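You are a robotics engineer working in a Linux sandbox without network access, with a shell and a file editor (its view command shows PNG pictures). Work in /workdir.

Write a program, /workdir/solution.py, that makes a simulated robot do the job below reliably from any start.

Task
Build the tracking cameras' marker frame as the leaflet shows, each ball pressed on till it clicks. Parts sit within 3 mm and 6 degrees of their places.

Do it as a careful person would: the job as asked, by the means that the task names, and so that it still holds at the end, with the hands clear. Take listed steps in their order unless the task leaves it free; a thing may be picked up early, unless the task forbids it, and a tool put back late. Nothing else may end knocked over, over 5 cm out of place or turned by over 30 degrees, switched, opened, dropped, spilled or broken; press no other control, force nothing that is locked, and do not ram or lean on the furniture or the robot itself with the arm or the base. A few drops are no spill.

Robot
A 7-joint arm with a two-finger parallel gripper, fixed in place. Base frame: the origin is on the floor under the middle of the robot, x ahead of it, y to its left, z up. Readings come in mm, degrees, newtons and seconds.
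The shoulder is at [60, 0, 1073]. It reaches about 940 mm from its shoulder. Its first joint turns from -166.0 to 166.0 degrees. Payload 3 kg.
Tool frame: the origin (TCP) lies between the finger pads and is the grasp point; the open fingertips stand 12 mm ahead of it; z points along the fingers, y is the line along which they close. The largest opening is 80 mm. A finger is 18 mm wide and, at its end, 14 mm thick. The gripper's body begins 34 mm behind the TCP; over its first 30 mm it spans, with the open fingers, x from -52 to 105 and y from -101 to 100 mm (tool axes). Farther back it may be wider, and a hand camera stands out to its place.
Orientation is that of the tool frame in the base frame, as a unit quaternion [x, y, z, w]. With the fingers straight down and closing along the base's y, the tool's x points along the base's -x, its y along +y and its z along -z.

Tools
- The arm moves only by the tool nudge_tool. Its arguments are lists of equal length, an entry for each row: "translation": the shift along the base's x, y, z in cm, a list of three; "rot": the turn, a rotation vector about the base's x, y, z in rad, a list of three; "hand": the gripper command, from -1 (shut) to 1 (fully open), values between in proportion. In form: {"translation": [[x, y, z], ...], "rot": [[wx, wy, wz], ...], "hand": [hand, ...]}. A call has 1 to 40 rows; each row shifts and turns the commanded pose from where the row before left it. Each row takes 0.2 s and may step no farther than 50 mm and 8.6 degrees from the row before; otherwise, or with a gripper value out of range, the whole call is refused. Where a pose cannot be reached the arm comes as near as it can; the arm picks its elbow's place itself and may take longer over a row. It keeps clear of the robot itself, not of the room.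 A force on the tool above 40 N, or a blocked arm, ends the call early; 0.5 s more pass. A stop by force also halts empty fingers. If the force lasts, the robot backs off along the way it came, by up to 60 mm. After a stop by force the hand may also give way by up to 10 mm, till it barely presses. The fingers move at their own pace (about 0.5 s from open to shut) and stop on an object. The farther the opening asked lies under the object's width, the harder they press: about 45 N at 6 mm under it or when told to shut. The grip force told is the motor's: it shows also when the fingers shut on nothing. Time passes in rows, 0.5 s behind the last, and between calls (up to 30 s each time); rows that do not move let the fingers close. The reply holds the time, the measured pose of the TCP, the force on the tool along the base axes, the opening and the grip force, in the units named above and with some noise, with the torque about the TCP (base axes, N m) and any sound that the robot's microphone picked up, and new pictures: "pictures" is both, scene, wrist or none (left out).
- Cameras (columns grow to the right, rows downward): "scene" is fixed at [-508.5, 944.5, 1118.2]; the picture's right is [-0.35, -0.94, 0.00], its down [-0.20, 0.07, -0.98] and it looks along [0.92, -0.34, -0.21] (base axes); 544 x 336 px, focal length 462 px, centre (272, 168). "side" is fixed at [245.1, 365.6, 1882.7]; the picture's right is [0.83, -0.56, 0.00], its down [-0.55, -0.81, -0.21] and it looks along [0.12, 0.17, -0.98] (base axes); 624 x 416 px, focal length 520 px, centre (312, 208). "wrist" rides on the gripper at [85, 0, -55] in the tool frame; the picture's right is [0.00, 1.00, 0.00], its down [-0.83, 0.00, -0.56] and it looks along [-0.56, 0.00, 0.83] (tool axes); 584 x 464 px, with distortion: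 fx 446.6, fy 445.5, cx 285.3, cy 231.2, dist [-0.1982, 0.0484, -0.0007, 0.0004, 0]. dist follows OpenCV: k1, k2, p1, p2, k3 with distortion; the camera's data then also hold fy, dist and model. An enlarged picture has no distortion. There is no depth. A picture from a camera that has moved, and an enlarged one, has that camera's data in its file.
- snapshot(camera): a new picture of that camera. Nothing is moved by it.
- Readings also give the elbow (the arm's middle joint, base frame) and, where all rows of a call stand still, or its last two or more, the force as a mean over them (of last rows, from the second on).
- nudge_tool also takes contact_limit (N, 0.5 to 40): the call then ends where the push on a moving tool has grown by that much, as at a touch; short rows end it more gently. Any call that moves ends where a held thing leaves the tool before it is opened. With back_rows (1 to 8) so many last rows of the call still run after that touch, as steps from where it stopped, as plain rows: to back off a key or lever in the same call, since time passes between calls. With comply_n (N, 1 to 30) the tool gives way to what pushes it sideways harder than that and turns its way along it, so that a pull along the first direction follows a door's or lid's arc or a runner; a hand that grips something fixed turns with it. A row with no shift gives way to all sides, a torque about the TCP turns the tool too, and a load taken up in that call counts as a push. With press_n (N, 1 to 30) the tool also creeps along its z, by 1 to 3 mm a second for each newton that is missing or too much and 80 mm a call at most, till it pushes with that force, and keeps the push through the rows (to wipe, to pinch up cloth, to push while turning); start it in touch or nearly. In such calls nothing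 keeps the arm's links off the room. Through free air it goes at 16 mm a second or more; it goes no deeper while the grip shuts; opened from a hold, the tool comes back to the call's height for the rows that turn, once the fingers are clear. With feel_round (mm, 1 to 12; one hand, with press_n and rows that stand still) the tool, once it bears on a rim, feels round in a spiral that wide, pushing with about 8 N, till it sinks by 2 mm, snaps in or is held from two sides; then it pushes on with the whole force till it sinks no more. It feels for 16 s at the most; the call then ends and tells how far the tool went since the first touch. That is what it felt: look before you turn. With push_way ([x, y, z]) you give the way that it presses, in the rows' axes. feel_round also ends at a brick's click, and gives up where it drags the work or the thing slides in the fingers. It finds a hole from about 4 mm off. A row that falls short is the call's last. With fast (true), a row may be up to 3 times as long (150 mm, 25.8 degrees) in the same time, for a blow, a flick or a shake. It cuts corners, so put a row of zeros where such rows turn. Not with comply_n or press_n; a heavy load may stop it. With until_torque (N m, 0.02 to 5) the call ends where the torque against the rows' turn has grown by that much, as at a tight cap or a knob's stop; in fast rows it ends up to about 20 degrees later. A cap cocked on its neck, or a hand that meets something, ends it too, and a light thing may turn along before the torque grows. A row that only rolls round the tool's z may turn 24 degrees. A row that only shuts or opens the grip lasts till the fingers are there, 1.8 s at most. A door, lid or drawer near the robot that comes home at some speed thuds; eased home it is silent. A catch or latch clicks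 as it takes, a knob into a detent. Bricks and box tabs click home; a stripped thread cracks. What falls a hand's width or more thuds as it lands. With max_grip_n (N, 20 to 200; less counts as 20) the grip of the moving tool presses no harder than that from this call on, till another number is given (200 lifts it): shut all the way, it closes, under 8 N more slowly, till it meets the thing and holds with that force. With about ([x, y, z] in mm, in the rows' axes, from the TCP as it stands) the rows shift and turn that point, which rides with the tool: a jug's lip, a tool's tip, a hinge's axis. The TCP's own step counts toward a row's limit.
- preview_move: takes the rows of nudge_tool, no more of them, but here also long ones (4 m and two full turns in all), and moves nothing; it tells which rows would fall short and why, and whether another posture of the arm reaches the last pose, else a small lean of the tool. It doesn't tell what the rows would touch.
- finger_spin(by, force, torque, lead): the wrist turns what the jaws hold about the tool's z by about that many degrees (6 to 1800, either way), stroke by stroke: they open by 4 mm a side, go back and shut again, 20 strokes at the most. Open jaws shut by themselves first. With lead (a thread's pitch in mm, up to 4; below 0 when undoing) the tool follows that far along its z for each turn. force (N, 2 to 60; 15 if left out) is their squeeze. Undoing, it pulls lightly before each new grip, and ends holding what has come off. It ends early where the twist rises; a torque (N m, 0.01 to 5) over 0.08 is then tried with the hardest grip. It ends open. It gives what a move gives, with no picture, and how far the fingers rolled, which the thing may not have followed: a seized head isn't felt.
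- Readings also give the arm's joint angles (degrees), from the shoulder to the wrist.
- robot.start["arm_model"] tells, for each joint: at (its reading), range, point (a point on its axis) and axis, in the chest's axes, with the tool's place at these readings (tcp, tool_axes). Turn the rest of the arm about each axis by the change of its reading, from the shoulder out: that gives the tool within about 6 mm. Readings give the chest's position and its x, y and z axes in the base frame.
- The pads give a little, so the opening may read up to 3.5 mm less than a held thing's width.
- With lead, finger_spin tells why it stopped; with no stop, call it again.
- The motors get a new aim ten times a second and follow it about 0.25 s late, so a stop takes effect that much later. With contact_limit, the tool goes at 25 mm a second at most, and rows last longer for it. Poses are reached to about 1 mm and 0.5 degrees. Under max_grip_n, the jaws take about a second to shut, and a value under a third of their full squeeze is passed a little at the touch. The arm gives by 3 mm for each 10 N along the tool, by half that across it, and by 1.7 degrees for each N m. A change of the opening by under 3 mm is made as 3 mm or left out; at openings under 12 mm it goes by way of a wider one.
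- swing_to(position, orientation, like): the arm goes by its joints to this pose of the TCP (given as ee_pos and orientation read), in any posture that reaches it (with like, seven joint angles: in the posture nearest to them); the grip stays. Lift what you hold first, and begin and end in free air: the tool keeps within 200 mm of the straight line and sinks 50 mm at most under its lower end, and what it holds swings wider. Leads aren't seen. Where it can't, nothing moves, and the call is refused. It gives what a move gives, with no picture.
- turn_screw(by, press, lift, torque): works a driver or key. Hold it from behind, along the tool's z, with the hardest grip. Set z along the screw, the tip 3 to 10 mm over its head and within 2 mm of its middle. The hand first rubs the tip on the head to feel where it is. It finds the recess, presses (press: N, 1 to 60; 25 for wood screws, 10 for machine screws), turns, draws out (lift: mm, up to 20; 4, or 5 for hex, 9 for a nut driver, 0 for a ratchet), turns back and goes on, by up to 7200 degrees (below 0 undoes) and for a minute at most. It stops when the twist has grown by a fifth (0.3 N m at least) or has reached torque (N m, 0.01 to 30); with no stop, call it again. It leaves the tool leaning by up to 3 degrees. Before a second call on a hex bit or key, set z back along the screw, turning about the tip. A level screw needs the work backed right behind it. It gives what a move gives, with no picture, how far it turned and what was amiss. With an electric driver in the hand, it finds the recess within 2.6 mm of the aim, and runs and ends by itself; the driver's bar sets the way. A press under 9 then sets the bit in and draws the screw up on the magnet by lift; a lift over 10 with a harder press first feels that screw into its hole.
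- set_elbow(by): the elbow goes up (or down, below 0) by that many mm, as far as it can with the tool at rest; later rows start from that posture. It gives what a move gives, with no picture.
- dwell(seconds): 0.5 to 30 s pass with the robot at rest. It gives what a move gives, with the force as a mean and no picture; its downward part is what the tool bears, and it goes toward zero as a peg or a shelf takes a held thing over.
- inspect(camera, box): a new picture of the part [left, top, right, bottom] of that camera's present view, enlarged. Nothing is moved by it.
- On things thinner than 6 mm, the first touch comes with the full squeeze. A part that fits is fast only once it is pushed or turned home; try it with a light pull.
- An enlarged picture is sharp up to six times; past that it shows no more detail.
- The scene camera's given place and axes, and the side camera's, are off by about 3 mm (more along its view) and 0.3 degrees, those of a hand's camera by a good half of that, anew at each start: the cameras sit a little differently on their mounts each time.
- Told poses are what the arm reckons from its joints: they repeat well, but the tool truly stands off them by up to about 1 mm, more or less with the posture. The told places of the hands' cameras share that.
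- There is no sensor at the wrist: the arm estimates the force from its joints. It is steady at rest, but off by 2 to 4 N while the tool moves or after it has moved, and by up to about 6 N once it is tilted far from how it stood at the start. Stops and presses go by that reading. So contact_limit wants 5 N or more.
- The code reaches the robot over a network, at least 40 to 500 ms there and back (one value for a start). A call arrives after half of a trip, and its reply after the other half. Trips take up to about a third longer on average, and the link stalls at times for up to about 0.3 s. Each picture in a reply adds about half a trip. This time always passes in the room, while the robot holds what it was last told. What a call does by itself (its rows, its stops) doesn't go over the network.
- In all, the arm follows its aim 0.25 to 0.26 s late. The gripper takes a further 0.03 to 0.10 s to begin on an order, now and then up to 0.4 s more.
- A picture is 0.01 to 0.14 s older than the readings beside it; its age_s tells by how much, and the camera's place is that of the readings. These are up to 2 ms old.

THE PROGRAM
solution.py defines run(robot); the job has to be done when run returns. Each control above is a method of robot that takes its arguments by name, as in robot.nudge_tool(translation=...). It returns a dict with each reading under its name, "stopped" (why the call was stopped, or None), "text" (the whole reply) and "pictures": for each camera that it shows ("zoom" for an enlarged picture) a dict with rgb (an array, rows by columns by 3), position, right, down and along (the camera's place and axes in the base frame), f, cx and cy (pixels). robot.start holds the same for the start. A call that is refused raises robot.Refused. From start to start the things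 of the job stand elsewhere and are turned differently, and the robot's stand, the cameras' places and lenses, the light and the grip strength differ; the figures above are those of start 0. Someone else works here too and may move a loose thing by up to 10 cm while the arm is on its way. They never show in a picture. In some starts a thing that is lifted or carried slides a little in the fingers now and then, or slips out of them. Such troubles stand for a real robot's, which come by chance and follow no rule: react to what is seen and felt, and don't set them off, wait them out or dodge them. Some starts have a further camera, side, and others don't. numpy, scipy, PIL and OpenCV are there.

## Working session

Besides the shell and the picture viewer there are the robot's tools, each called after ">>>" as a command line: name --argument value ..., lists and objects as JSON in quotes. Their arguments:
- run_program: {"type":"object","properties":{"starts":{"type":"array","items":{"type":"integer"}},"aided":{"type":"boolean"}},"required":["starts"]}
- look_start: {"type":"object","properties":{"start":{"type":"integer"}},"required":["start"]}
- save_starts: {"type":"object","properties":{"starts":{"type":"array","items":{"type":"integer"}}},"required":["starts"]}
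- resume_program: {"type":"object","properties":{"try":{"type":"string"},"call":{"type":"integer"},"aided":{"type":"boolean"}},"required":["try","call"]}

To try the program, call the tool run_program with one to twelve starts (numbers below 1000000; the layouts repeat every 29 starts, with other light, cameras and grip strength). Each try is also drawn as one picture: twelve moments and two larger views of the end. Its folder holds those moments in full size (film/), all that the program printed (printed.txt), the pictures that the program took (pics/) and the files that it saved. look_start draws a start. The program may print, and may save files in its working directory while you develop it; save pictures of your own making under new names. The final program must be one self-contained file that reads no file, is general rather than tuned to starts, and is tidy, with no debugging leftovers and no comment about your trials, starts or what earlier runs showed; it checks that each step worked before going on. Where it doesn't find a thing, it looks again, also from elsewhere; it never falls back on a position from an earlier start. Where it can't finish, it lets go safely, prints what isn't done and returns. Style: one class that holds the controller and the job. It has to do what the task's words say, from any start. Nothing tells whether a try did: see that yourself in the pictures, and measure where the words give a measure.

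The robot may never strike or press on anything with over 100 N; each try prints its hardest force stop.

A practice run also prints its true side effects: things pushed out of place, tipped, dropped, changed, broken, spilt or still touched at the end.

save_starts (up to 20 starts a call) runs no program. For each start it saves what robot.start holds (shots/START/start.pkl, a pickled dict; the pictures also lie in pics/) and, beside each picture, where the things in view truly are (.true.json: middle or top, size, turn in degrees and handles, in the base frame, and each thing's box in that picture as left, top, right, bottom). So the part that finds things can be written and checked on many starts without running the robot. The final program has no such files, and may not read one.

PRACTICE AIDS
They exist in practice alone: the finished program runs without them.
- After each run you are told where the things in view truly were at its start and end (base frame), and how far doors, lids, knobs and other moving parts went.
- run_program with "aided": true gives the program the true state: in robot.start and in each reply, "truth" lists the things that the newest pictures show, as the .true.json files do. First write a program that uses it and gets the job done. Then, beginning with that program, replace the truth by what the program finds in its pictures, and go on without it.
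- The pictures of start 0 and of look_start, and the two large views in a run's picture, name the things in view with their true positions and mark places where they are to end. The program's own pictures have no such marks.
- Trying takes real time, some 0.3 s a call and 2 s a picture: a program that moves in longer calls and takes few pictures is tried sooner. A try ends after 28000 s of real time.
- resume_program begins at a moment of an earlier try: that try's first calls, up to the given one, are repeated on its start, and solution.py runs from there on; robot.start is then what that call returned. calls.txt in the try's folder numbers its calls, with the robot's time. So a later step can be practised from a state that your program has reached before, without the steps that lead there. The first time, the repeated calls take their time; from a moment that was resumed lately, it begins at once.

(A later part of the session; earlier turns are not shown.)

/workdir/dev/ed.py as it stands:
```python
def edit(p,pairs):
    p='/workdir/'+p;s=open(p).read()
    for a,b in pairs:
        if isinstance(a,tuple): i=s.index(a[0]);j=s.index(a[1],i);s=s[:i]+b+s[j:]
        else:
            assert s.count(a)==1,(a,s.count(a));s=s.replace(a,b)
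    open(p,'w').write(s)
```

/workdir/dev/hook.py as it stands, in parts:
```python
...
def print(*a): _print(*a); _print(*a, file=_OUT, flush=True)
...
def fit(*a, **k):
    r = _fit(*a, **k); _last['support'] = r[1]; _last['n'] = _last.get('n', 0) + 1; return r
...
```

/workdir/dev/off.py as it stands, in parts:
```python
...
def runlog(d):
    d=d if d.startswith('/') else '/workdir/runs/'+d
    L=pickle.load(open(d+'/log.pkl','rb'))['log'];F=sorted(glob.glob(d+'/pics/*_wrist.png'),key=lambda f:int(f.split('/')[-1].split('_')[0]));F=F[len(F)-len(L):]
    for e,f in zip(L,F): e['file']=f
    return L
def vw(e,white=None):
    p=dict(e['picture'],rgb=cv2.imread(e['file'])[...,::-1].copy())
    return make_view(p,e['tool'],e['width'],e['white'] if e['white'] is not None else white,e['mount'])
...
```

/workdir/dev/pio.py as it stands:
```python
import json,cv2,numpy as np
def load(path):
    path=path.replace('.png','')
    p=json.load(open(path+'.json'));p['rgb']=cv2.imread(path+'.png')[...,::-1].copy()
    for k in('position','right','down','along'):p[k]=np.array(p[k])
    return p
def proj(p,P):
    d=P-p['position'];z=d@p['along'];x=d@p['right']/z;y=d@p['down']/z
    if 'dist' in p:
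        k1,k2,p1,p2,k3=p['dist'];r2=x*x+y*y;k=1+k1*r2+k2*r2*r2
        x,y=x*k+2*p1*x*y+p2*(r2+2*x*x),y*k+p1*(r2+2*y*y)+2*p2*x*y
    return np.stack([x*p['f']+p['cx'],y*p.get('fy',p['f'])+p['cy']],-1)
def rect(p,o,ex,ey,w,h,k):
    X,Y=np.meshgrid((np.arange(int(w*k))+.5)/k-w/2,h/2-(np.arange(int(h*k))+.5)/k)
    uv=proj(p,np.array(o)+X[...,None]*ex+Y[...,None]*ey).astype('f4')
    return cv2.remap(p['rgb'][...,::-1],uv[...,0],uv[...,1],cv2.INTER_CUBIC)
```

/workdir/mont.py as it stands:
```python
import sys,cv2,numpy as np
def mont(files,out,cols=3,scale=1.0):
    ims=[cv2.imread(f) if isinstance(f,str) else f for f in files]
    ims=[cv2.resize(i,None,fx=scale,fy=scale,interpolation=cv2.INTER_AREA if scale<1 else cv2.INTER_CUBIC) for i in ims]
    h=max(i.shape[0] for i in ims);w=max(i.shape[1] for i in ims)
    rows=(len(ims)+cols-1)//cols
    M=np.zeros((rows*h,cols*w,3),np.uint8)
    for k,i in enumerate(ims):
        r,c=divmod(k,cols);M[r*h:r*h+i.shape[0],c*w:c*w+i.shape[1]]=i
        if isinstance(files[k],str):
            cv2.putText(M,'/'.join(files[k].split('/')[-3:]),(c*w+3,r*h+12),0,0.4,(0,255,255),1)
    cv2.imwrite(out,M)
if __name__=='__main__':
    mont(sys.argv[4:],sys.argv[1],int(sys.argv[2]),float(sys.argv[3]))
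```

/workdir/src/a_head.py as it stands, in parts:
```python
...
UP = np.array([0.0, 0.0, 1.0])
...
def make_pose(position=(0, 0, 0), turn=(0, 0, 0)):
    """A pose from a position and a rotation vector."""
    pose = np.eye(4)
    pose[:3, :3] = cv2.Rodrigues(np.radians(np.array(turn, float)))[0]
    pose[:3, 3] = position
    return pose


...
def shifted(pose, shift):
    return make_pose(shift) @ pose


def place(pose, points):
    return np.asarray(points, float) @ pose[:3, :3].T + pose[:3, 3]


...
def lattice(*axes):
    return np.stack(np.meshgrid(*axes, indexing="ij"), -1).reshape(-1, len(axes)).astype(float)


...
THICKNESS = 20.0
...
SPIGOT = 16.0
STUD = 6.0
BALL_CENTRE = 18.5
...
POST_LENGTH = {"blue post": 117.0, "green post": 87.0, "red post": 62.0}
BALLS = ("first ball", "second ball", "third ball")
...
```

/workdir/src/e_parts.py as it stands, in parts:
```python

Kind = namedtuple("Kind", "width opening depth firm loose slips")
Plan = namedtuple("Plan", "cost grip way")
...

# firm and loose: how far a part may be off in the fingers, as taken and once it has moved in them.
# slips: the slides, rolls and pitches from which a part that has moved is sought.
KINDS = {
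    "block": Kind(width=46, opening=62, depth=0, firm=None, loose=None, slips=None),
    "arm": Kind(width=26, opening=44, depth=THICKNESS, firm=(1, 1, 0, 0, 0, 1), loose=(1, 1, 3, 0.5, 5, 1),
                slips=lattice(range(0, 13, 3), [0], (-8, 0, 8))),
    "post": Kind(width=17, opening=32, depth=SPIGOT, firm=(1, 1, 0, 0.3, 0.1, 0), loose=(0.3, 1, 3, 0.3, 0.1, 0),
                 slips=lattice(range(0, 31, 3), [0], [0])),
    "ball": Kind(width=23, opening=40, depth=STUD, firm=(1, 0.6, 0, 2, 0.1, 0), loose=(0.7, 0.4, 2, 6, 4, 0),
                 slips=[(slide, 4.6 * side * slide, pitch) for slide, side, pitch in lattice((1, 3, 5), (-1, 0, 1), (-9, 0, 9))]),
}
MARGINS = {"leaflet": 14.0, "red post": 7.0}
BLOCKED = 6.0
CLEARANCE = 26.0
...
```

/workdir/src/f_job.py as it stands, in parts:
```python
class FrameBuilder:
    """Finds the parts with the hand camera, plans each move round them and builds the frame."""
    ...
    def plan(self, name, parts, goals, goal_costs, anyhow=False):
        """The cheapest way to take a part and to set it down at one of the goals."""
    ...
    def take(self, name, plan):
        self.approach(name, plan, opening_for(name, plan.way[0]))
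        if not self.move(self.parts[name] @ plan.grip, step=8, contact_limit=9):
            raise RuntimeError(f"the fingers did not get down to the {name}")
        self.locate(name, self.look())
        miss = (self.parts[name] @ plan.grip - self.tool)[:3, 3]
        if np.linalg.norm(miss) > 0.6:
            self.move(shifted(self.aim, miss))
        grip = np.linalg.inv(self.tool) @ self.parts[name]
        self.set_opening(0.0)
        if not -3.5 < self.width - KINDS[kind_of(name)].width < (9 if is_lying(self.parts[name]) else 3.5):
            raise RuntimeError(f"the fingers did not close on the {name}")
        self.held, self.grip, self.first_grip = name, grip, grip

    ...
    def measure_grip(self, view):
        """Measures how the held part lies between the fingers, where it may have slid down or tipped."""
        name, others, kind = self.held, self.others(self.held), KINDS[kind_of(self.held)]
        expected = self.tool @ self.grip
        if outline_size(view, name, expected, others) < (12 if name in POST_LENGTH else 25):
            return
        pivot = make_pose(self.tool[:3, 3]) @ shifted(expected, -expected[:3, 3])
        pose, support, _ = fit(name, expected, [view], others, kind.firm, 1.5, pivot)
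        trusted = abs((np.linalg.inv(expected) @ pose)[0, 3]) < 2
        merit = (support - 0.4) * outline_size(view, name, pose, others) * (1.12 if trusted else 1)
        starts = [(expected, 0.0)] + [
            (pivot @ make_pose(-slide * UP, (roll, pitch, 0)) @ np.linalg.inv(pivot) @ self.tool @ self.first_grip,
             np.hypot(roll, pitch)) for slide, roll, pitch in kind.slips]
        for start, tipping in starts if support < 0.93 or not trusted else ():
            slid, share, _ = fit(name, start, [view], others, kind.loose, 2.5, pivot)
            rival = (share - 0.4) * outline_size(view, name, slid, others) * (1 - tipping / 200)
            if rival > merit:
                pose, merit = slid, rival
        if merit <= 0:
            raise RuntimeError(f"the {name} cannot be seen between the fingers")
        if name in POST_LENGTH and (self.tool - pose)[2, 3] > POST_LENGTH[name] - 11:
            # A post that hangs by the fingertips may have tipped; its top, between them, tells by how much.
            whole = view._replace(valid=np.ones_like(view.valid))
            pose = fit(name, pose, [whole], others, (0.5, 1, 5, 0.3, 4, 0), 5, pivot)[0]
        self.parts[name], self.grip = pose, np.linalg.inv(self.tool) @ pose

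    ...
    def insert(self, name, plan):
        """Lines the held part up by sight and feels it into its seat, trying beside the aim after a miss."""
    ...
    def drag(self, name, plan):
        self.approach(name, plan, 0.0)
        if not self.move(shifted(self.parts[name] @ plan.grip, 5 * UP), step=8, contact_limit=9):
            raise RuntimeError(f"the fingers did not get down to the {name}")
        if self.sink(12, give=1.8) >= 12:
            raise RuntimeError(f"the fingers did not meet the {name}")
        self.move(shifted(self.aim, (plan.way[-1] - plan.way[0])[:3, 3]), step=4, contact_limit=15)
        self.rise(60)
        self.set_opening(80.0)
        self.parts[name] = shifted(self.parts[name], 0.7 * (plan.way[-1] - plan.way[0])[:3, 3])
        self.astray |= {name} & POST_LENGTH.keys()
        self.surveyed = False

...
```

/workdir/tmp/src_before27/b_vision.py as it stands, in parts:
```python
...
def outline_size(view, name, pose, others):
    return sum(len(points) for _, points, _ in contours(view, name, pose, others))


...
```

```bash
cd /workdir && cat > dev/t34.py <<'EOF'
from off import *
import os
from multiprocessing import Pool
SL=lattice((-4,0,4),(-5,0,3),(-9,0,9),(-35,-15,0,15))
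def job(r):
    L=runlog(r);out=[]
    for i,e in enumerate(L):
        n=e['held']
        if n not in BALLS: continue
        notes=[x for x in e['notes'] if x[0]=='grip']
        if not notes: continue
        k=i
        while L[k]['held']: k-=1
        if i-k>3 and False: continue
        v=vw(e);w=v._replace(valid=np.ones_like(v.valid))
        P0=e['tool']@L[k+1]['grip'];piv=make_pose(place(P0,BALL_CENTRE*UP))@shifted(P0,-P0[:3,3]);oth={k:p for k,p in e['parts'].items() if k!=n}
        def d(Q): D=np.linalg.inv(piv)@Q@make_pose(BALL_CENTRE*UP);return np.r_[D[:3,3],Rotation.from_matrix(D[:3,:3]).as_rotvec(degrees=True)[:2]].round(1)
        old=notes[0][2]
        F,sf,_=fit(n,P0,[w],oth,(1,.6,0,3,.1,0),1.5,piv)
        G,sg,_=fit(n,P0,[w],oth,(3,.5,3,6,8,0),2.5,piv)
        out.append(f"{r}:{i+1} old {d(old)} firm {d(F)} {sf:.2f} loose {d(G)} {sg:.2f} mouth {(np.linalg.inv(old)@F)[:3,3].round(1)}")
    return out
if __name__=='__main__':
    rs=[os.path.basename(p) for a in sys.argv[1:] for p in sorted(glob.glob('/workdir/runs/'+a+'*'))if os.path.exists(p+'/log.pkl')]
    with Pool(2) as P:
        for o in P.imap(job,rs): print('\n'.join(o))
EOF
cd dev && time python t34.py 028 > ../tmp/t34.txt; wc -l ../tmp/t34.txt; awk 'NR%3==0' ../tmp/t34.txt | sed 's/028_start//;s/  */ /g' | cut -c1-170
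```

```text
108 ../tmp/t34.txt
70:72 old [ 1.2 -0.3 -0. -0.1 0. ] firm [ 1.2 -0.2 -0. -0.4 0. ] 0.84 loose [ 1.8 -0.3 0.7 -0.2 0.5] 0.87 mouth [-0. -0. 0.]
70:78 old [-0.4 0.2 0. 0.6 0. ] firm [-0.5 0.4 0. -0.7 0. ] 0.79 loose [0.4 0.2 0.9 0.4 0.6] 0.84 mouth [-0. -0.2 -0. ]
70:84 old [-0.5 0.4 -0. 1.2 0. ] firm [-0.5 0.6 0. -0.2 0. ] 0.84 loose [0.2 0.6 0.8 0.1 0.7] 0.81 mouth [ 0.1 -0.2 0. ]
71:60 old [-0.6 0. 0. 1.3 0. ] firm [-0.6 0. 0. 1.2 0. ] 0.76 loose [-0.3 0. 0.3 1.6 0.5] 0.76 mouth [-0. -0. -0.]
71:66 old [-0.5 0.1 3.1 10.2 -3.7] firm [-0.6 0.2 -0. 1.1 -0. ] 0.34 loose [-6.5 0.2 -4. 10.1 -7. ] 0.79 mouth [-1.5 -3.4 -2.8]
71:84 old [-0.1 0.5 -0. 0.7 0. ] firm [-0. 0.5 0. 0.5 0. ] 0.83 loose [-0.1 0.5 -0.1 0.4 0.6] 0.83 mouth [ 0. -0. 0.]
71:90 old [-0.2 -0.1 0. 0.1 0. ] firm [-0.2 -0.1 -0. 0.1 0. ] 0.74 loose [-0.1 -0.1 0. -0. 0.6] 0.74 mouth [-0. 0. -0.]
72:70 old [-0. -0.2 0. -0.1 0. ] firm [-0. -0.2 0. -0.1 0. ] 0.71 loose [ 0.3 -0.2 0.3 -0.3 0.6] 0.72 mouth [ 0. -0. -0.]
72:76 old [ 0.1 0.2 -0. 0.3 0. ] firm [ 0.1 0.2 -0. 0.3 0. ] 0.72 loose [0.1 0.2 0. 0.4 0.6] 0.71 mouth [0. 0. 0.]
72:82 old [-0.5 -0.4 -0. -0.5 0. ] firm [-0.5 -0.5 -0. 0.1 0. ] 0.80 loose [ 0. -0.5 0.6 0.1 0.5] 0.78 mouth [-0. 0. 0.]
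74:62 old [-0.7 -0.3 -0. -0.2 0. ] firm [-0.7 -0.3 0. -0.3 0. ] 0.74 loose [-0.5 -0.3 0.2 -0.4 0.9] 0.74 mouth [-0. -0. 0.]
74:68 old [-0.2 0.4 -0. 0.3 0. ] firm [-0.2 0.4 -0. 0.2 0. ] 0.79 loose [-0.2 0.4 -0.1 0.3 0.9] 0.78 mouth [0. 0. 0.]
74:74 old [-0.9 -0.1 -0. -0.1 0. ] firm [-0.9 -0. 0. -0.2 0. ] 0.68 loose [-0.8 -0. -0. -0.1 0.8] 0.68 mouth [ 0. -0. 0.]
77:71 old [-0.2 -0.9 -0. -0.7 0. ] firm [-0.3 -1. -0. -0.1 -0. ] 0.80 loose [ 0.3 -1.1 0.6 -0. 0.7] 0.81 mouth [-0.1 0.1 0. ]
77:77 old [ 0. -0.4 2. -5. 0.2] firm [-1.5 -0.5 -0. -4.3 0. ] 0.50 loose [ 0.2 -0.5 2.2 -5.4 -0.1] 0.81 mouth [-1.5 0.3 -2. ]
77:83 old [-0.2 -0.6 -0. -0.5 0. ] firm [-0.2 -0.7 0. -0.6 0. ] 0.85 loose [ 0.3 -0.7 0.4 -0.3 0.7] 0.79 mouth [-0. -0. 0.]
77:86 old [-0.2 -0.7 -0. -0.5 0. ] firm [-0.3 -0.7 0. -0.3 0. ] 0.83 loose [ 0.2 -0.7 0.4 -0. 0.7] 0.80 mouth [-0. 0.1 0. ]
78:73 old [-0.6 -0.5 -0. -0.2 0. ] firm [-0.7 -0.5 -0. 0. 0. ] 0.71 loose [-0.1 -0.5 0.5 -0.1 1.1] 0.68 mouth [-0.1 0. 0. ]
78:79 old [-0.1 -0.4 -0. -0.2 0. ] firm [-0.1 -0.4 -0. -0.1 0. ] 0.73 loose [-0. -0.4 0. -0.2 0.8] 0.72 mouth [-0.1 0. 0. ]
78:85 old [-0.4 -0.5 -0. -0.7 0. ] firm [-0.3 -0.7 0. -0. 0. ] 0.69 loose [-0.1 -0.7 0.2 -0.1 1.1] 0.69 mouth [0. 0.1 0. ]
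79:72 old [-0.1 -0.6 -0. 0.2 0. ] firm [-0. -0.5 0. 0.1 0. ] 0.80 loose [-0.4 -0.5 -0.4 0.2 0.3] 0.80 mouth [0. 0. 0.]
79:78 old [-0.1 -1.3 -0. -0.3 0. ] firm [-0.1 -1.3 -0. -0.2 0. ] 0.75 loose [-0.2 -1.3 -0.1 -0.5 0.5] 0.76 mouth [0. 0. 0.]
79:84 old [-0.3 -0.4 0. -0.4 0. ] firm [-0.3 -0.4 0. -0.2 0. ] 0.77 loose [-0. -0.4 0.2 -0.2 0.5] 0.79 mouth [-0. 0. -0.]
81:59 old [-0.1 0.3 0.9 -9.6 -2.3] firm [-0.9 0.4 -0. -0.3 -0. ] 0.49 loose [-0.1 0.3 1. -9.7 -2.6] 0.76 mouth [-1.6 3.2 -0.6]
81:65 old [-0.3 -0.5 1.3 -2.7 -0.5] firm [-1.3 -0.5 0. -0.8 -0. ] 0.55 loose [ 0.2 -0.6 1.8 -2.1 -0.7] 0.78 mouth [-1.2 0.7 -1.2]
81:123 old [-0.5 0. 0. 0. 0. ] firm [-0.5 0.1 0. -0.2 0. ] 0.71 loose [ 0.3 0.1 1. -0.4 0.6] 0.78 mouth [-0. -0. 0.]
81:126 old [-0.5 0. 0. 0.1 0. ] firm [-0.5 0.1 -0. -0.3 0. ] 0.72 loose [ 0.5 0.1 1.2 -0.5 0.7] 0.77 mouth [ 0. -0. -0.]
84:69 old [ 0.5 -0.5 -0. -0.2 0. ] firm [ 0.5 -0.5 0. -0.1 0. ] 0.77 loose [ 0.7 -0.5 0.2 -0. 0.6] 0.77 mouth [-0. 0. 0.]
84:75 old [-0. -0.4 0. -0.2 0. ] firm [-0.1 -0.4 0. -0. 0. ] 0.76 loose [ 0.1 -0.4 0.2 0.2 0.6] 0.72 mouth [-0. 0. -0.]
84:81 old [ 0.1 -0.9 -0. -0.4 0. ] firm [ 0.1 -0.9 -0. -0.1 0. ] 0.72 loose [ 0.3 -0.9 0.2 -0.2 0.4] 0.72 mouth [0. 0.1 0. ]
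85:73 old [-0. -0.1 -0. 0.2 0. ] firm [-0.1 -0.1 -0. 0.1 0. ] 0.64 loose [ 0.4 -0. 0.4 0.1 0.7] 0.66 mouth [-0.1 -0. 0. ]
85:79 old [-0.2 0. 0.2 5.6 1.1] firm [-0.5 0.1 -0. 5.2 0. ] 0.55 loose [ 0.6 -0.1 1.3 6.3 1.1] 0.76 mouth [ 0. -0. -0.3]
85:85 old [-0.2 -0.3 -0. -0. 0. ] firm [-0.3 -0.3 0. -0. 0. ] 0.71 loose [ 0.3 -0.3 0.5 -0. 0.9] 0.73 mouth [-0. 0. 0.]
86:75 old [ 0.3 -0.2 -0. 0.1 0. ] firm [ 0.2 -0.2 -0. 0.1 0. ] 0.72 loose [-0. -0.2 -0.4 0.3 0.7] 0.71 mouth [-0. 0. 0.]
86:81 old [-0.8 0.2 -0. 0.1 0. ] firm [-0.9 0.3 0. -0.1 0. ] 0.64 loose [0.1 0.2 1. 0.1 1.1] 0.64 mouth [-0.1 -0. 0. ]
86:87 old [-0. 0.1 -0. 0.1 0. ] firm [-0. 0.2 -0. 0.1 0. ] 0.68 loose [0.2 0.1 0.2 0.1 1.1] 0.68 mouth [-0. -0. 0.]
real	0m6.626s
user	0m11.436s
sys	0m0.544s
```

```bash
cd /workdir && cp -r src tmp/src_before29 && python - <<'EOF'
import sys; sys.path.insert(0,'dev')
from ed import edit
edit('src/e_parts.py',[
('Kind = namedtuple("Kind", "width opening depth firm loose slips")','Kind = namedtuple("Kind", "width opening depth firm loose slips trust")'),
(('# firm and loose: how far','MARGINS = '),'''# firm and loose: how far a part may be off in the fingers, as taken and once it has moved in them.
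# slips: the slides, rolls and pitches from which a part that has moved is sought.
# trust: how many times better such a pose must match the picture to be believed.
KINDS = {
    "block": Kind(width=46, opening=62, depth=0, firm=None, loose=None, slips=None, trust=None),
    "arm": Kind(width=26, opening=44, depth=THICKNESS, firm=(1, 1, 0, 0, 0, 1), loose=(1, 1, 3, 0.5, 5, 1),
                slips=lattice(range(0, 13, 3), [0], (-8, 0, 8)), trust=1.12),
    "post": Kind(width=17, opening=32, depth=SPIGOT, firm=(1, 1, 0, 0.3, 0.1, 0), loose=(0.3, 1, 3, 0.3, 0.1, 0),
                 slips=lattice(range(0, 31, 3), [0], [0]), trust=1.12),
    "ball": Kind(width=23, opening=40, depth=STUD, firm=(1, 0.6, 0, 2, 0.1, 0), loose=(2, 0.5, 2, 6, 6, 0),
                 slips=lattice((-3, 0, 4), (-10, 0, 10), (-30, -12, 0, 12)), trust=1.4),
}
'''),
])
edit('src/f_job.py',[
('''        expected = self.tool @ self.grip
        if outline_size(view, name, expected, others) < (12''','''        expected, whole = self.tool @ self.grip, view._replace(valid=np.ones_like(view.valid))
        view = whole if name in BALLS else view
        if outline_size(view, name, expected, others) < (12'''),
('(1.12 if trusted else 1)','(kind.trust if trusted else 1)'),
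('''            whole = view._replace(valid=np.ones_like(view.valid))
            pose = fit(name, pose, [whole]''','''            pose = fit(name, pose, [whole]'''),
('self.parts[name] @ plan.grip, step=8, contact_limit=9','self.parts[name] @ plan.grip, step=3, contact_limit=9'),
('5 * UP), step=8, contact_limit=9','5 * UP), step=3, contact_limit=9'),
])
EOF
sed -n '/^KINDS/,/^MARGINS/p' src/e_parts.py; grep -n "def between" -A10 src/*.py
cat > dev/t35.py <<'EOF'
from off import *
import os
from multiprocessing import Pool
def job(r):
    L=runlog(r);out=[];B=FrameBuilder.__new__(FrameBuilder);last=None
    for i,e in enumerate(L):
        n=e['held']
        if n not in BALLS: last=None;continue
        notes=[x for x in e['notes'] if x[0]=='grip']
        if last is None: B.grip=B.first_grip=e['grip'];last=i
        if not notes: continue
        v=vw(e);B.tool,B.held,B.parts=e['tool'],n,dict(e['parts'])
        P0=e['tool']@B.first_grip;piv=make_pose(place(P0,BALL_CENTRE*UP))@shifted(P0,-P0[:3,3])
        def d(Q): D=np.linalg.inv(piv)@Q@make_pose(BALL_CENTRE*UP);return np.r_[D[:3,3],Rotation.from_matrix(D[:3,:3]).as_rotvec(degrees=True)[:2]].round(1)
        old=notes[0][2];t=time.time()
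        try: B.measure_grip(v)
        except RuntimeError as x: out.append(f'{r}:{i+1} {x}');continue
        F=B.parts[n];m=(np.linalg.inv(old)@F)[:3,3]
        out.append(f"{'BIG' if np.abs(m).max()>.3 else 'ok'} {r}:{i+1} old {d(old)} new {d(F)} mouth {m.round(1)} {time.time()-t:.1f}s")
    return out
if __name__=='__main__':
    rs=[os.path.basename(p) for a in sys.argv[1:] for p in sorted(glob.glob('/workdir/runs/'+a+'*'))if os.path.exists(p+'/log.pkl')]
    with Pool(2) as P:
        for o in P.imap(job,rs): print('\n'.join(o))
EOF
cd dev && time python t35.py 026 027 028 > ../tmp/t35.txt; wc -l ../tmp/t35.txt; grep -v '^ok' ../tmp/t35.txt | sed 's/_start/_/;s/  */ /g' | cut -c1-170
```

```text
KINDS = {
    "block": Kind(width=46, opening=62, depth=0, firm=None, loose=None, slips=None, trust=None),
    "arm": Kind(width=26, opening=44, depth=THICKNESS, firm=(1, 1, 0, 0, 0, 1), loose=(1, 1, 3, 0.5, 5, 1),
                slips=lattice(range(0, 13, 3), [0], (-8, 0, 8)), trust=1.12),
    "post": Kind(width=17, opening=32, depth=SPIGOT, firm=(1, 1, 0, 0.3, 0.1, 0), loose=(0.3, 1, 3, 0.3, 0.1, 0),
                 slips=lattice(range(0, 31, 3), [0], [0]), trust=1.12),
    "ball": Kind(width=23, opening=40, depth=STUD, firm=(1, 0.6, 0, 2, 0.1, 0), loose=(2, 0.5, 2, 6, 6, 0),
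                 slips=lattice((-3, 0, 4), (-10, 0, 10), (-30, -12, 0, 12)), trust=1.4),
}
MARGINS = {"leaflet": 14.0, "red post": 7.0}
src/d_kin.py:66:def between(a, b, step):
src/d_kin.py-67-    """At most 40 poses that lead straight from a to b."""
src/d_kin.py-68-    shift, turn = b[:3, 3] - a[:3, 3], turn_between(a, b)
src/d_kin.py-69-    count = min(int(max(np.linalg.norm(shift) / step, np.linalg.norm(turn) / min(step / 2, 7.5))) + 1, 40)
src/d_kin.py-70-    return [make_pose(a[:3, 3] + t * shift, t * turn) @ shifted(a, -a[:3, 3]) for t in np.arange(1, count + 1) / count]
src/d_kin.py-71-
src/d_kin.py-72-
src/d_kin.py-73-def hand_boxes(opening):
src/d_kin.py-74-    """Boxes round the fingers, the gripper, its camera and the wrist, in the tool frame."""
src/d_kin.py-75-    half = opening / 2
src/d_kin.py-76-    return np.array([
231 ../tmp/t35.txt
BIG 026_46:101 old [-1. -0.7 -0. -1. 0. ] new [-0. -1. 1.2 0.3 0.8] mouth [0.7 0.1 1.2] 1.7s
BIG 026_46:102 old [-1. -0.9 -0. -0.8 0. ] new [ 0. -1. 1.2 -0.1 0.8] mouth [0.8 0. 1.2] 1.8s
BIG 026_46:103 old [-1. -0.9 -0. -0.5 0. ] new [ 0. -1. 1.2 -0.2 0.8] mouth [ 0.7 -0. 1.2] 1.8s
BIG 026_47:85 old [ 0.9 -0.6 2.9 -3.1 -2. ] new [ 0.9 -0.6 3. 2.5 -11.7] mouth [3.2 1.7 0.4] 1.7s
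BIG 026_47:100 old [ 0. -0.6 0.9 -1.5 -0.2] new [ 0.7 -0.9 1.6 -0.3 0.4] mouth [0.5 0. 0.7] 1.6s
BIG 026_54:117 old [-0. -0.2 0.8 0.9 -0.5] new [-0.6 -0.4 -0. 0.6 0. ] mouth [-0.8 -0.3 -0.8] 1.4s
BIG 027_60:71 old [-0.9 -0.7 -0. -0.8 0. ] new [-0.1 -0.9 1.1 -0.5 0.3] mouth [ 0.8 -0.1 1.1] 1.1s
BIG 027_60:72 old [-1. -0.8 -0. -0.8 0. ] new [-0. -0.9 1.1 -0.4 0.3] mouth [0.8 0. 1.1] 1.4s
BIG 027_60:73 old [-0.9 -0.8 -0. -0.7 0. ] new [-0. -0.9 1.1 -0.4 0.3] mouth [0.8 0. 1.1] 1.4s

BIG 027_63:72 old [-0.3 0.2 2.2 -5.8 1.1] new [ 0. 0.4 2.7 -7.2 0.7] mouth [ 0.4 -0.2 0.5] 1.7s
BIG 027_63:73 old [-0.3 0.4 2.2 -6.6 1.1] new [ 0. 0.5 2.7 -7.8 0.7] mouth [ 0.5 -0.4 0.5] 1.6s
BIG 027_63:74 old [-0.3 0.5 2.2 -6.9 1.1] new [ 0. 0.5 2.7 -8.1 0.7] mouth [ 0.5 -0.4 0.5] 1.3s
BIG 027_63:78 old [-0.1 0.2 1.2 3.5 0.3] new [0.3 0.2 1.7 3.6 0.2] mouth [0.4 0.1 0.5] 1.3s
BIG 027_63:79 old [-0.1 0.2 1.2 3.2 0.3] new [0.3 0.2 1.7 3.8 0.2] mouth [0.4 0.2 0.5] 1.3s
BIG 027_63:80 old [-0.1 0.2 1.2 2.9 0.3] new [0.3 0.2 1.7 3.8 0.2] mouth [0.4 0.2 0.6] 1.3s
BIG 028_71:64 old [-0.4 0.2 3.1 9.6 -3.7] new [-6.3 0.2 -3.8 11.3 -7.2] mouth [-5.2 -0.5 -6.4] 1.4s
BIG 028_71:65 old [-0.4 0.1 3.1 10. -3.7] new [-6.3 0.2 -3.8 11.7 -7.2] mouth [-5.2 -0.5 -6.4] 2.1s
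BIG 028_71:66 old [-0.5 0.1 3.1 10.2 -3.7] new [-6.3 0.2 -3.8 12. -7.2] mouth [-5.2 -0.5 -6.4] 2.2s
BIG 028_71:67 old [ 0.2 0.6 -4.2 10.4 10.8] new [ -6.7 0.3 -1.9 15.6 -44.7] mouth [8.1 1.2 9.1] 2.1s
BIG 028_71:68 old [-1. 1.2 -6.2 21.6 8.7] new [ -6.4 0.3 -2. 16.5 -50. ] mouth [ 9.8 0.5 12.3] 1.7s
BIG 028_77:79 old [ 0. -0.6 2. -4.5 0.2] new [ 0.2 -0.6 2.2 -5.6 -0.1] mouth [ 0.3 -0.3 0.2] 1.7s
BIG 028_81:64 old [-0.3 -0.4 1.2 -2.7 -0.5] new [ 0.1 -0.6 1.8 -2.1 -0.7] mouth [ 0.4 -0.1 0.5] 1.6s
BIG 028_81:65 old [-0.3 -0.5 1.3 -2.7 -0.5] new [ 0.1 -0.6 1.8 -2.1 -0.7] mouth [0.5 0. 0.5] 1.5s
BIG 028_81:66 old [-0.3 -0.5 1.3 -2.6 -0.5] new [ 0.1 -0.6 1.8 -2.1 -0.7] mouth [0.5 0. 0.5] 1.5s
BIG 028_81:123 old [-0.5 0. 0. 0. 0. ] new [ 0.9 0.2 1.6 -0.8 0.9] mouth [ 1.1 -0.1 1.6] 1.4s
BIG 028_81:124 old [-0.5 0.1 0. 0. 0. ] new [ 0.9 0.1 1.6 -0.7 0.9] mouth [ 1.1 -0.1 1.6] 1.8s
BIG 028_81:125 old [-0.5 0. 0. 0. 0. ] new [ 0.9 0.2 1.6 -0.8 0.9] mouth [ 1.1 -0.1 1.6] 1.9s
BIG 028_81:126 old [-0.5 0. 0. 0.1 0. ] new [ 0.9 0.2 1.6 -0.8 0.9] mouth [ 1.1 -0.1 1.6] 1.4s
BIG 028_85:77 old [-0.2 0.1 0.2 5.4 1.1] new [ 0.6 -0.1 1.2 6.3 1.1] mouth [0.7 0.2 1. ] 1.5s
BIG 028_85:78 old [-0.2 0. 0.2 5.5 1.1] new [ 0.6 -0.1 1.2 6.5 1.1] mouth [0.7 0.3 1. ] 1.4s
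BIG 028_85:79 old [-0.2 0. 0.2 5.6 1.1] new [ 0.6 -0.1 1.2 6.5 1.1] mouth [0.8 0.3 1. ] 1.1s
real	3m18.103s
user	6m21.278s
sys	0m0.674s
```

```bash
cd /workdir && cp tmp/src_before29/e_parts.py tmp/src_before29/f_job.py src/ && python - <<'EOF'
import sys; sys.path.insert(0,'dev')
from ed import edit
edit('src/f_job.py',[
('''        if name in POST_LENGTH and (self.tool - pose)[2, 3] > POST_LENGTH[name] - 11:
            # A post that hangs by the fingertips may have tipped; its top, between them, tells by how much.
            whole = view._replace(valid=np.ones_like(view.valid))
            pose = fit(name, pose, [whole], others, (0.5, 1, 5, 0.3, 4, 0), 5, pivot)[0]
''','''        # How a part hangs that is caught by the pads' very edge shows only in the outline next to them.
        whole = [view._replace(valid=np.ones_like(view.valid))]
        if name in POST_LENGTH and (self.tool - pose)[2, 3] > POST_LENGTH[name] - 11:
            pose = fit(name, pose, whole, others, (0.5, 1, 5, 0.3, 4, 0), 5, pivot)[0]
        elif name in BALLS:
            support = fit(name, pose, whole, others, kind.firm, 1.5, pivot)[1] + 0.2
            for pitch in (0, -15, -30):
                start = expected @ make_pose(BALL_CENTRE * UP, (0, pitch, 0)) @ make_pose(-BALL_CENTRE * UP)
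                slid, share, _ = fit(name, start, whole, others, (3, 0.5, 3, 6, 8, 0), 2.5, pivot)
                if share > support:
                    pose, support = slid, share
'''),
('self.parts[name] @ plan.grip, step=8, contact_limit=9','self.parts[name] @ plan.grip, step=3, contact_limit=9'),
('5 * UP), step=8, contact_limit=9','5 * UP), step=3, contact_limit=9'),
])
EOF
cd dev && time python t35.py 026 027 028 > ../tmp/t35.txt; wc -l ../tmp/t35.txt; grep -v '^ok' ../tmp/t35.txt | sed 's/_start/_/;s/  */ /g' | cut -c1-170
```

```text
231 ../tmp/t35.txt

BIG 028_71:64 old [-0.4 0.2 3.1 9.6 -3.7] new [-6.5 0.2 -4. 10.4 -7.3] mouth [-5.3 -0.9 -6.6] 1.2s
BIG 028_71:65 old [-0.4 0.1 3.1 10. -3.7] new [-6.5 0.2 -4. 10.4 -7.3] mouth [-5.3 -1. -6.6] 0.2s
BIG 028_71:66 old [-0.5 0.1 3.1 10.2 -3.7] new [-6.5 0.2 -4. 10.4 -7.3] mouth [-5.3 -1.1 -6.6] 1.4s
BIG 028_71:67 old [ 0.2 0.6 -4.2 10.4 10.8] new [ -8. 0.2 -3.3 14.4 -43.6] mouth [6.9 0.8 7.2] 1.1s
BIG 028_71:68 old [-1. 1.2 -6.2 21.6 8.7] new [ 0.2 0.6 -4.2 10.4 10.8] mouth [ 0.2 -3.4 2.7] 0.0s
real	0m42.357s
user	1m22.374s
sys	0m0.574s
```

```bash
cd /workdir && cat src/c_survey.py src/d_kin.py; sed -n 276,284p src/f_job.py; awk 'length>120{print FILENAME":"FNR": "length}' src/*.py
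```

```text
CELL = 3.0
OFF_GROUND = -25.0
CLASSES = ("red", "green", "blue", "wood", "dark")

# Coloured patches of the leaflet's drawing "from above", by their corners.
LEAFLET_PRINT = {"red": ((112, 38), (188, 50)), "green": ((84, 66), (96, 118)), "dark": ((71, 25), (109, 63))}

Chart = namedtuple("Chart", "origin cells")


def classify(image):
    """How red, green, blue, wooden and dark each pixel is, from 0 to 1."""
    red, green, blue = cv2.split(image)
    top = np.maximum(image.max(2), 0.15)
    return np.clip(np.dstack([
        (red - green - 1.2 * np.maximum(green - blue, 0)) / top * 5 - 0.3,
        (green - np.maximum(red, blue)) / top * 7 - 0.3,
        (blue - np.maximum(red, green)) / top * 6 - 0.5,
        np.minimum(red - green, green - blue) / top * 8 - 0.6,
        (0.8 - top) * 4 - 3 * (top - image.min(2)) / top]), 0, 1)


def shows_colour(view, name, pose):
    """Whether a view shows a post's own colour where the post is thought to be."""
    pixels = project(view, place(pose, np.outer(np.linspace(SPIGOT, POST_LENGTH[name] - STUD, 9), UP) + ring(7, 0)[::6, None]))[0]
    return classify(sample(view.image, pixels))[..., CLASSES.index(name.split()[0])].mean() > 0.15


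def right_way_round(views, name, pose):
    """An arm's pose, turned end for end if the views show its dark hole where the dovetail should be."""
    spots = place(pose, np.linspace((HOLE_FROM_END, 0, THICKNESS), (ARM_LENGTH[name] - HOLE_FROM_END, 0, THICKNESS), 7))
    evidence = 0.0
    for view in views:
        pixels = project(view, spots)[0][None]
        light, seen = sample(view.image, pixels)[0].max(1), sample(view.valid, pixels)[0] > 0.99
        if seen.sum() > 2:
            shade = seen * np.maximum(1 - light / np.median(light[seen]), 0)
            evidence += shade[-1] - shade[0]
    return pose if evidence > -0.3 else pose @ level((ARM_LENGTH[name], 0, 0), 180)


def from_above(view, image, origin, shape, height, cell=CELL):
    """An image laid out on a level grid, and where the view holds it."""
    x, y = np.meshgrid(*(origin[k] + cell * np.arange(shape[1 - k], dtype=np.float32) for k in (0, 1)))
    pixels = project(view, np.dstack([x, y, np.full_like(x, height)]))[0]
    return sample(image, pixels), sample(view.valid, pixels) > 0.99


def covered_area(views, height, cell=CELL):
    """Origin and shape of a grid that holds what the views look at."""
    spots = []
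    for view in views:
        eye, along = view.camera[:3, 3], view.camera[:3, 2]
        distance = (height - eye[2]) / along[2]
        spots += [(eye + along * distance)[:2] + side * 0.62 * distance for side in (-1, 1)]
    origin = np.min(spots, 0)
    return origin, tuple(((np.max(spots, 0) - origin) / cell).astype(int)[::-1])


def find_table_height(views):
    """The height at which the coloured parts fall together in neighbouring views."""
    colours = [classify(view.image)[..., :4].sum(2) for view in views]
    details = [cv2.GaussianBlur(c, (0, 0), 2.5) - cv2.GaussianBlur(c, (0, 0), 8) for c in colours]
    heights = np.arange(560.0, 980.0, 6.0)
    agreement = np.zeros(len(heights))
    for k in range(len(views) - 1):
        area = covered_area(views[k:k + 1], heights.mean(), 6.0)
        for n, height in enumerate(heights):
            (a, seen_a), (b, seen_b) = (from_above(views[i], details[i], *area, height, 6.0) for i in (k, k + 1))
            agreement[n] += (a * b)[seen_a & seen_b].sum()
    best = int(np.clip(np.argmax(agreement), 1, len(heights) - 2))
    curve = np.polyfit(heights[best - 1:best + 2], agreement[best - 1:best + 2], 2)
    return -curve[1] / (2 * curve[0]) - THICKNESS


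def triangulate(views):
    """Points of print and texture that neighbouring views share."""
    sift, matcher = cv2.SIFT_create(contrastThreshold=0.025), cv2.BFMatcher()
    features = [sift.detectAndCompute(np.clip(view.image.mean(2) * 190, 0, 255).astype(np.uint8),
                                      view.valid.astype(np.uint8)) for view in views]
    found = [np.zeros((0, 3))]
    for k in range(len(views) - 1):
        (keys_a, codes_a), (keys_b, codes_b) = features[k:k + 2]
        if min(len(keys_a), len(keys_b)) < 2:
            continue
        pairs = np.array([[keys_a[m.queryIdx].pt, keys_b[m.trainIdx].pt] for m, second in
                          matcher.knnMatch(codes_a, codes_b, k=2) if m.distance < 0.85 * second.distance])
        if not len(pairs):
            continue
        eyes = [view.camera[:3, 3] for view in views[k:k + 2]]
        rays = [unit(np.column_stack([(pairs[:, i] - view.centre) / view.focal, np.ones(len(pairs))]))
                @ view.camera[:3, :3].T for i, view in enumerate(views[k:k + 2])]
        normal = np.cross(*rays)
        lengths = dot(np.cross(eyes[1] - eyes[0], rays[1]), normal) / dot(normal, normal)
        meet = (np.abs(unit(normal) @ (eyes[1] - eyes[0])) < 3.0) & (lengths[:, 0] > 150)
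        found.append((eyes[0] + rays[0] * lengths)[meet])
    return np.vstack(found)


def find_leaflet(views, table):
    """The leaflet's pose, from the leaning plane that most raised points lie in, or None."""
    points = triangulate(views)
    points = points[(points[:, 2] > table + 32) & (points[:, 2] < table + 290)]
    if len(points) < 15:
        return None
    a, b, c = points[np.random.default_rng(0).integers(len(points), size=(3, 1500))]
    normals = unit(np.cross(b - a, c - a) + 1e-6)
    near = np.abs(normals @ points.T - dot(normals, a)) < 6
    near[(np.abs(normals[:, 2]) > 0.7) | (np.abs(normals[:, 2]) < 0.3)] = False
    points = points[near[np.argmax(near.sum(1))]]
    if len(points) < 15:
        return None
    apart = np.linalg.norm(points[:, None] - points, axis=2)
    points = points[(apart < 45).sum(1) >= min(4, (apart < 45).sum(1).max())]
    middle = points.mean(0)
    normal = np.linalg.svd(points - middle, full_matrices=False)[2][2]
    normal *= np.sign(normal[2])
    along = unit(np.cross(UP, normal))
    rise = np.cross(normal, along)
    foot = middle + rise * (table - middle[2]) / rise[2]
    pose = make_pose(foot)
    pose[:3, :3] = np.column_stack([along, rise, normal])
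    shifts = lattice(np.arange(-300, 300, 3), np.arange(-20, 21, 4), [0])
    score = 0
    for tone, corners in LEAFLET_PRINT.items():
        spots = place(pose, shifts[:, None] + lattice(*np.linspace(*corners, 6).T, [0]))
        pixels = [project(view, spots)[0] for view in views]
        seen = np.array([sample(view.valid, p) for view, p in zip(views, pixels)])
        shown = np.array([sample(classify(view.image), p)[..., CLASSES.index(tone)] for view, p in zip(views, pixels)])
        score = score + ((seen * shown).sum(0) / (seen.sum(0) + 0.1)).mean(1) / len(LEAFLET_PRINT)
    return shifted(pose, along * shifts[np.argmax(score), 0]) if score.max() > 0.5 else None


def stamp(mask, origin, points, value=1):
    """Fills the ground plan of some points into a grid."""
    hull = cv2.convexHull(((points[:, :2] - origin) / CELL * 8).astype(np.int32))
    return cv2.fillConvexPoly(mask, hull, value, shift=3)


def grown(mask, distance):
    return cv2.distanceTransform((mask == 0).astype(np.uint8), cv2.DIST_L2, 5) * CELL <= distance


def peaks(scores, origin, least, count):
    """The places and cells of the highest peaks of a grid."""
    for _ in range(count):
        row, column = np.unravel_index(np.argmax(scores), scores.shape)
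        if scores[row, column] > least:
            yield np.array([*(origin + CELL * np.array([column, row])), 0]), (row, column)
        cv2.circle(scores, (int(column), int(row)), int(24 / CELL), -9.0, -1)


def guesses(name, rest, views, classes):
    """Likely poses of a part that lies as in the pose rest, from its colours seen from above."""
    pieces = [piece for piece in MODELS[name] if piece.tone in CLASSES]
    tones = {piece.tone for piece in pieces}
    body = place(rest, pieces[0].points)
    standing = np.ptp(body[:, 2]) > 30
    height = body[:, 2].mean() if standing else body[:, 2].max()
    origin, shape = covered_area(views, height)
    layers = [from_above(view, image, origin, shape, height) for view, image in zip(views, classes)]
    mosaic = sum(image * seen[..., None] for image, seen in layers) / (sum(seen for _, seen in layers)[..., None] + 0.1)
    mosaic = mosaic.astype(np.float32)
    middle = middle_of(name, rest) * FLAT
    half = int(np.linalg.norm((corners_of(name, rest) - middle)[:, :2], axis=1).max() / CELL) + 7
    best, best_yaw = np.full(shape, -9.0), np.zeros(shape)
    for yaw in np.arange(0, 1 if standing else 360 if len(tones) > 1 else 180, 7.5):
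        pose = level((0, 0, 0), yaw) @ shifted(rest, -middle)
        score = np.zeros(shape)
        for tone in tones:
            inside = np.zeros((2 * half + 1,) * 2, np.uint8)
            for piece in pieces:
                if piece.tone == tone:
                    stamp(inside, -half * CELL, place(pose, piece.points))
            around = grown(inside, 16) & ~grown(inside, 5)
            kernel = inside / inside.sum() - around / around.sum()
            score += cv2.filter2D(mosaic[..., CLASSES.index(tone)], -1, kernel) / len(tones)
        best_yaw[score > best] = yaw
        best = np.maximum(best, score)
    return [level(spot, best_yaw[cell] + flip) @ shifted(rest, -middle)
            for spot, cell in peaks(best, origin, 0.15, 3) for flip in ((0,) if standing else (0, 180))]


def roundness(views, origin, shape, height):
    """How much lighter each cell of a level grid is than a ring of a ball's size round it."""
    score, count = np.zeros((2, *shape))
    for view in views:
        light = cv2.GaussianBlur(view.image.min(2), (0, 0), 1.0)
        falls = np.tanh([(from_above(view, light, origin + 4 * way, shape, height)[0]
                          - from_above(view, light, origin + 12.5 * way, shape, height)[0]) / 0.1
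                         for way in heading(np.arange(0, 360, 30))[:, :2]])
        seen = from_above(view, light, origin, shape, height)[1]
        score, count = score + seen * (falls.mean(0) - falls.std(0) / 2), count + seen
    return score / (count + 0.2)


def find_ball(views, table, ground, others):
    """A ball that lies anywhere on the table or on a flat part, as it would stand there, or None."""
    for other in filter(is_round, others):
        views = [without(view, corners_of(other, others[other]), 1) for view in views]
    origin, shape = covered_area(views, table)
    raised = np.zeros(shape, np.uint8)
    for other in {"holder", "block", *ARM_LENGTH} & others.keys():
        stamp(raised, origin, corners_of(other, others[other]))
    score = np.where(raised, *(roundness(views, origin, shape, table + 15 + rise) for rise in (HOLDER_HEIGHT, 0)))
    for spot, cell in peaks(score, origin, 0.62, 4):
        if raised[cell] or ground is None or lookup(ground, spot) > -20:
            return make_pose(spot + (table + HOLDER_HEIGHT * raised[cell]) * UP)
    return None


def misprint(view, name, pose):
    """The share of a ball in a view that is black where its sphere should show, or light where its collar should."""
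    points = place(pose, lattice(range(-12, 13, 2), range(-12, 13, 2), range(1, 31, 2)))
    depths = np.array([entry(piece, pose, view.camera[:3, 3], points, -0.8) for piece in MODELS[name]])
    pixels = project(view, points)[0][None]
    seen = np.isfinite(depths.min(0)) & (sample(view.valid, pixels)[0] > 0.99)
    light, collar = sample(view.image, pixels)[0].max(1)[seen], depths.argmin(0)[seen] == 1
    return np.mean((light < 0.5 * np.percentile(light, 60)) != collar) if len(light) else 1.0


def leanings(name, pose):
    """A long part as it lies flat, and as it would with either end or both on another part."""
    frame, pitch = level_frame(name, pose), np.degrees(np.arctan(1.3 * THICKNESS / np.ptp(BOUNDS[name], axis=0).max()))
    return [frame @ make_pose(rise * THICKNESS * UP, (0, side * pitch, 0)) @ np.linalg.inv(frame) @ pose
            for rise, side in ((0, 0), (0.6, 1), (0.6, -1), (1, 0))]


def find_ground(views, table, parts):
    """The bare table and what loose parts cover of it, as a chart of the distance to its border."""
    origin, shape = covered_area(views, table)
    roughness = np.full(shape, np.inf)
    for view in views:
        smooth = np.log(cv2.GaussianBlur(view.image, (0, 0), 1.2) + 0.1)
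        slope = np.hypot(*(cv2.Sobel(smooth, -1, k, 1 - k) / 8 for k in (0, 1))).max(2)
        slope, seen = from_above(view, cv2.dilate(slope, np.ones((5, 5))), origin, shape, table)
        roughness = np.minimum(roughness, np.where(seen, slope, np.inf))
    taken, fixed = np.zeros((2, *shape), np.uint8)
    for name, pose in parts.items():
        stamp(fixed if name in ("holder", "leaflet") else taken, origin, corners_of(name, pose))
    labels = cv2.connectedComponents((~grown(roughness > 0.022, 8)).astype(np.uint8))[1]
    votes = np.bincount(labels[grown(taken, 70)], minlength=2)
    ground = grown(labels == np.argmax(votes[1:]) + 1, 9)
    hidden = ~grown(~grown(ground | grown(taken, 4), 35), 35) & grown(taken, 45)
    free = (ground | hidden) & (fixed == 0)
    inside, outside = (cv2.distanceTransform(side.astype(np.uint8), cv2.DIST_L2, 5) * CELL for side in (free, ~free))
    return Chart(origin, np.maximum(inside - outside, OFF_GROUND))


def lookup(chart, points):
    index = np.rint((points[..., :2] - chart.origin) / CELL).astype(int)
    inside = ((index >= 0) & (index < chart.cells.shape[::-1])).all(-1)
    return np.where(inside, chart.cells[index[..., 1] * inside, index[..., 0] * inside], OFF_GROUND)


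UPPER_ARM, FOREARM, ELBOW_OFFSET, WRIST_OFFSET, HAND_LENGTH = 316.0, 384.0, 82.5, 88.0, 207.0
JOINT_LOW = np.array([-100.0, -94.0, -150.0, 30.0, -150.0, 12.0, -198.0])
JOINT_HIGH = np.array([100.0, 94.0, 150.0, 165.0, 150.0, 165.0, 108.0])
WRIST_LINK = np.array([[(40.0, -95.0, -265.0), (142.0, 95.0, -158.0)]])
SWIVELS = np.array([0.0, -20.0, 20.0, -38.0, 38.0, -55.0, 55.0])


def joint_angles(tools, shoulder, swivels):
    """The joint angles for each tool pose and each swivel of the elbow, and the reach to spare."""
    def angle(a, b, axis):
        return np.arctan2(dot(np.cross(a, b), axis), dot(a, b))

    upper, lower = np.hypot(UPPER_ARM, ELBOW_OFFSET), np.hypot(FOREARM, ELBOW_OFFSET)
    crank = np.arctan2(ELBOW_OFFSET, [UPPER_ARM, FOREARM])
    swivels = np.radians(swivels)[:, None]
    x, z = tools[:, None, :3, 0], tools[:, None, :3, 2]
    flange = tools[:, None, :3, 3] - HAND_LENGTH * z - shoulder
    offset = unit(flange * FLAT - dot(flange * FLAT, z) * z)
    for _ in range(10):
        wrist = flange - WRIST_OFFSET * offset
        span = np.sqrt(dot(wrist, wrist))
        out = wrist / span
        lift = unit(UP - out[..., 2:] * out)
        lift = lift * np.cos(swivels) + np.cross(out, lift) * np.sin(swivels)
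        bend = np.arccos(np.clip((span ** 2 - upper ** 2 - lower ** 2) / (2 * upper * lower), -1, 1))
        rise = np.arctan2(lower * np.sin(bend), upper + lower * np.cos(bend)) + crank[0]
        elbow = bend + crank.sum()
        forearm = out * np.cos(rise - elbow) + lift * np.sin(rise - elbow)
        wanted = unit(forearm - dot(forearm, z) * z)
        settled = np.linalg.norm(wanted - offset, axis=-1) < 0.03
        offset = unit(offset + wanted + 1e-9)
    arm, hinge = out * np.cos(rise) + lift * np.sin(rise), np.cross(lift, out)
    ahead = np.where(dot(arm * FLAT, out) < 0, -1.0, 1.0)
    base = np.arctan2(ahead * arm[..., 1:2], ahead * arm[..., :1])
    joints = np.degrees(np.concatenate([
        base, ahead * np.arccos(arm[..., 2:]), angle(heading(np.degrees(base[..., 0]) + 90), hinge, arm), elbow,
        angle(hinge, np.cross(forearm, z), forearm), np.arccos(dot(forearm, z)), angle(-offset, x, z)], -1))
    joints[..., 6] = wrap(joints[..., 6] + 45) - 45
    return joints, np.where(settled, upper + lower - span[..., 0], -1.0)


def postures(tools, shoulder, swivels=SWIVELS):
    """The easiest posture for each tool pose, and its strain: inf where there is none."""
    joints, spare = joint_angles(np.reshape(tools, (-1, 4, 4)), shoulder, swivels)
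    room = np.minimum(joints - JOINT_LOW, JOINT_HIGH - joints)
    strain = ((swivels / 45) ** 2 + (np.maximum(1 - room[..., 5:] / 20, 0) ** 2).sum(-1)
              + 1.5 * np.maximum(1 - spare / 45, 0) ** 2)
    strain = np.where((room.min(-1) > 0) & (spare > 5), strain, np.inf)
    return joints[np.arange(len(joints)), strain.argmin(1)], strain.min(1)


def tool_poses(joints, model, chest):
    """The tool's poses for rows of joint angles."""
    poses = np.tile(make_pose(chest), (len(joints), 1, 1))
    for axis, point, turns in zip(model["axis"], np.array(model["point"]), (joints - model["at"]).T):
        link = np.tile(np.eye(4), (len(joints), 1, 1))
        link[:, :3, :3] = Rotation.from_rotvec(np.outer(turns, unit(np.array(axis))), degrees=True).as_matrix()
        link[:, :3, 3] = point - link[:, :3, :3] @ point
        poses = poses @ link
    tool = make_pose(model["tcp"])
    tool[:3, :3] = Rotation.from_matrix(np.transpose(model["tool_axes"])).as_matrix()
    return poses @ tool


def between(a, b, step):
    """At most 40 poses that lead straight from a to b."""
    shift, turn = b[:3, 3] - a[:3, 3], turn_between(a, b)
    count = min(int(max(np.linalg.norm(shift) / step, np.linalg.norm(turn) / min(step / 2, 7.5))) + 1, 40)
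    return [make_pose(a[:3, 3] + t * shift, t * turn) @ shifted(a, -a[:3, 3]) for t in np.arange(1, count + 1) / count]


def hand_boxes(opening):
    """Boxes round the fingers, the gripper, its camera and the wrist, in the tool frame."""
    half = opening / 2
    return np.array([
        [(-9.5, half, -9), (9.5, half + 14.5, 12)], [(-9.5, -half - 14.5, -9), (9.5, -half, 12)],
        [(-11, half + 2, -34), (11, half + 27, -9)], [(-11, -half - 27, -34), (11, -half - 2, -9)],
        [(-24, -102, -65), (24, 102, -34)], [(-31, -102, -110), (31, 102, -65)], [(-53, -19, -85), (-24, 19, -44)],
        [(74, -26, -86), (111, 26, -50)], [(31, -15, -100), (80, 15, -70)], [(-48, -93, -260), (48, 85, -110)]])


def cloud(name):
    """Points on and in a part, for telling what touches it."""
    spacing = 20 if name == "leaflet" else 11
    return lattice(*(np.linspace(low, high, int((high - low) / spacing) + 2) for low, high in BOUNDS[name].T))


CLOUDS = {name: cloud(name) for name in MODELS}


def gaps(frames, boxes, points):
    """For each frame, the distance from its boxes to the nearest of the points."""
    nearest = np.full(len(frames), np.inf)
    middle = points.mean(0)
    reach = np.linalg.norm(np.abs(boxes).max(1), axis=1).max() + np.linalg.norm(points - middle, axis=1).max() + 40
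    close = np.flatnonzero(np.linalg.norm(frames[:, :3, 3] - middle, axis=1) < reach)
    for rows in np.array_split(close, len(close) // 300 + 1):
        local = ((points - frames[rows, None, :3, 3]) @ frames[rows, :3, :3]).astype(np.float32)
        for low, high in boxes.astype(np.float32):
            outside = np.maximum(np.maximum(low - local, local - high), 0)
            nearest[rows] = np.minimum(nearest[rows], np.einsum("npk,npk->np", outside, outside).min(1, initial=np.inf))
    return np.sqrt(nearest)


def lowest(frames, boxes):
    """For each frame, the height of the lowest corner of its boxes."""
    corners = np.vstack([lattice(*box.T) for box in boxes])
    return (frames[:, 2, :3] @ corners.T).min(1) + frames[:, 2, 3]

        radius, tilt = ((520, 12), (560, 18), (470, 8))[self.surveys % 3]
        self.surveys += 1
        self.set_opening(80.0)
        bearings = np.linspace(max(self.bearing - 75, -95), min(self.bearing + 75, 95), 8)
        if self.bearing_of(self.tool[:3, 3]) > bearings.mean():
            bearings = bearings[::-1]
        shots = []
        for bearing in bearings:
            self.travel(hand_pose(self.shoulder + radius * heading(bearing) + 225 * UP, bearing + 180, tilt))
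src/c_survey.py:26: 130
src/e_parts.py:27: 130
src/e_parts.py:86: 122
src/e_parts.py:96: 124
src/e_parts.py:97: 128
src/e_parts.py:114: 121
src/e_parts.py:115: 124
src/f_job.py:125: 122
src/f_job.py:325: 123
src/f_job.py:360: 123
src/f_job.py:447: 131
src/f_job.py:461: 124
src/f_job.py:470: 130
src/f_job.py:480: 122
src/f_job.py:483: 121
src/f_job.py:689: 135
```

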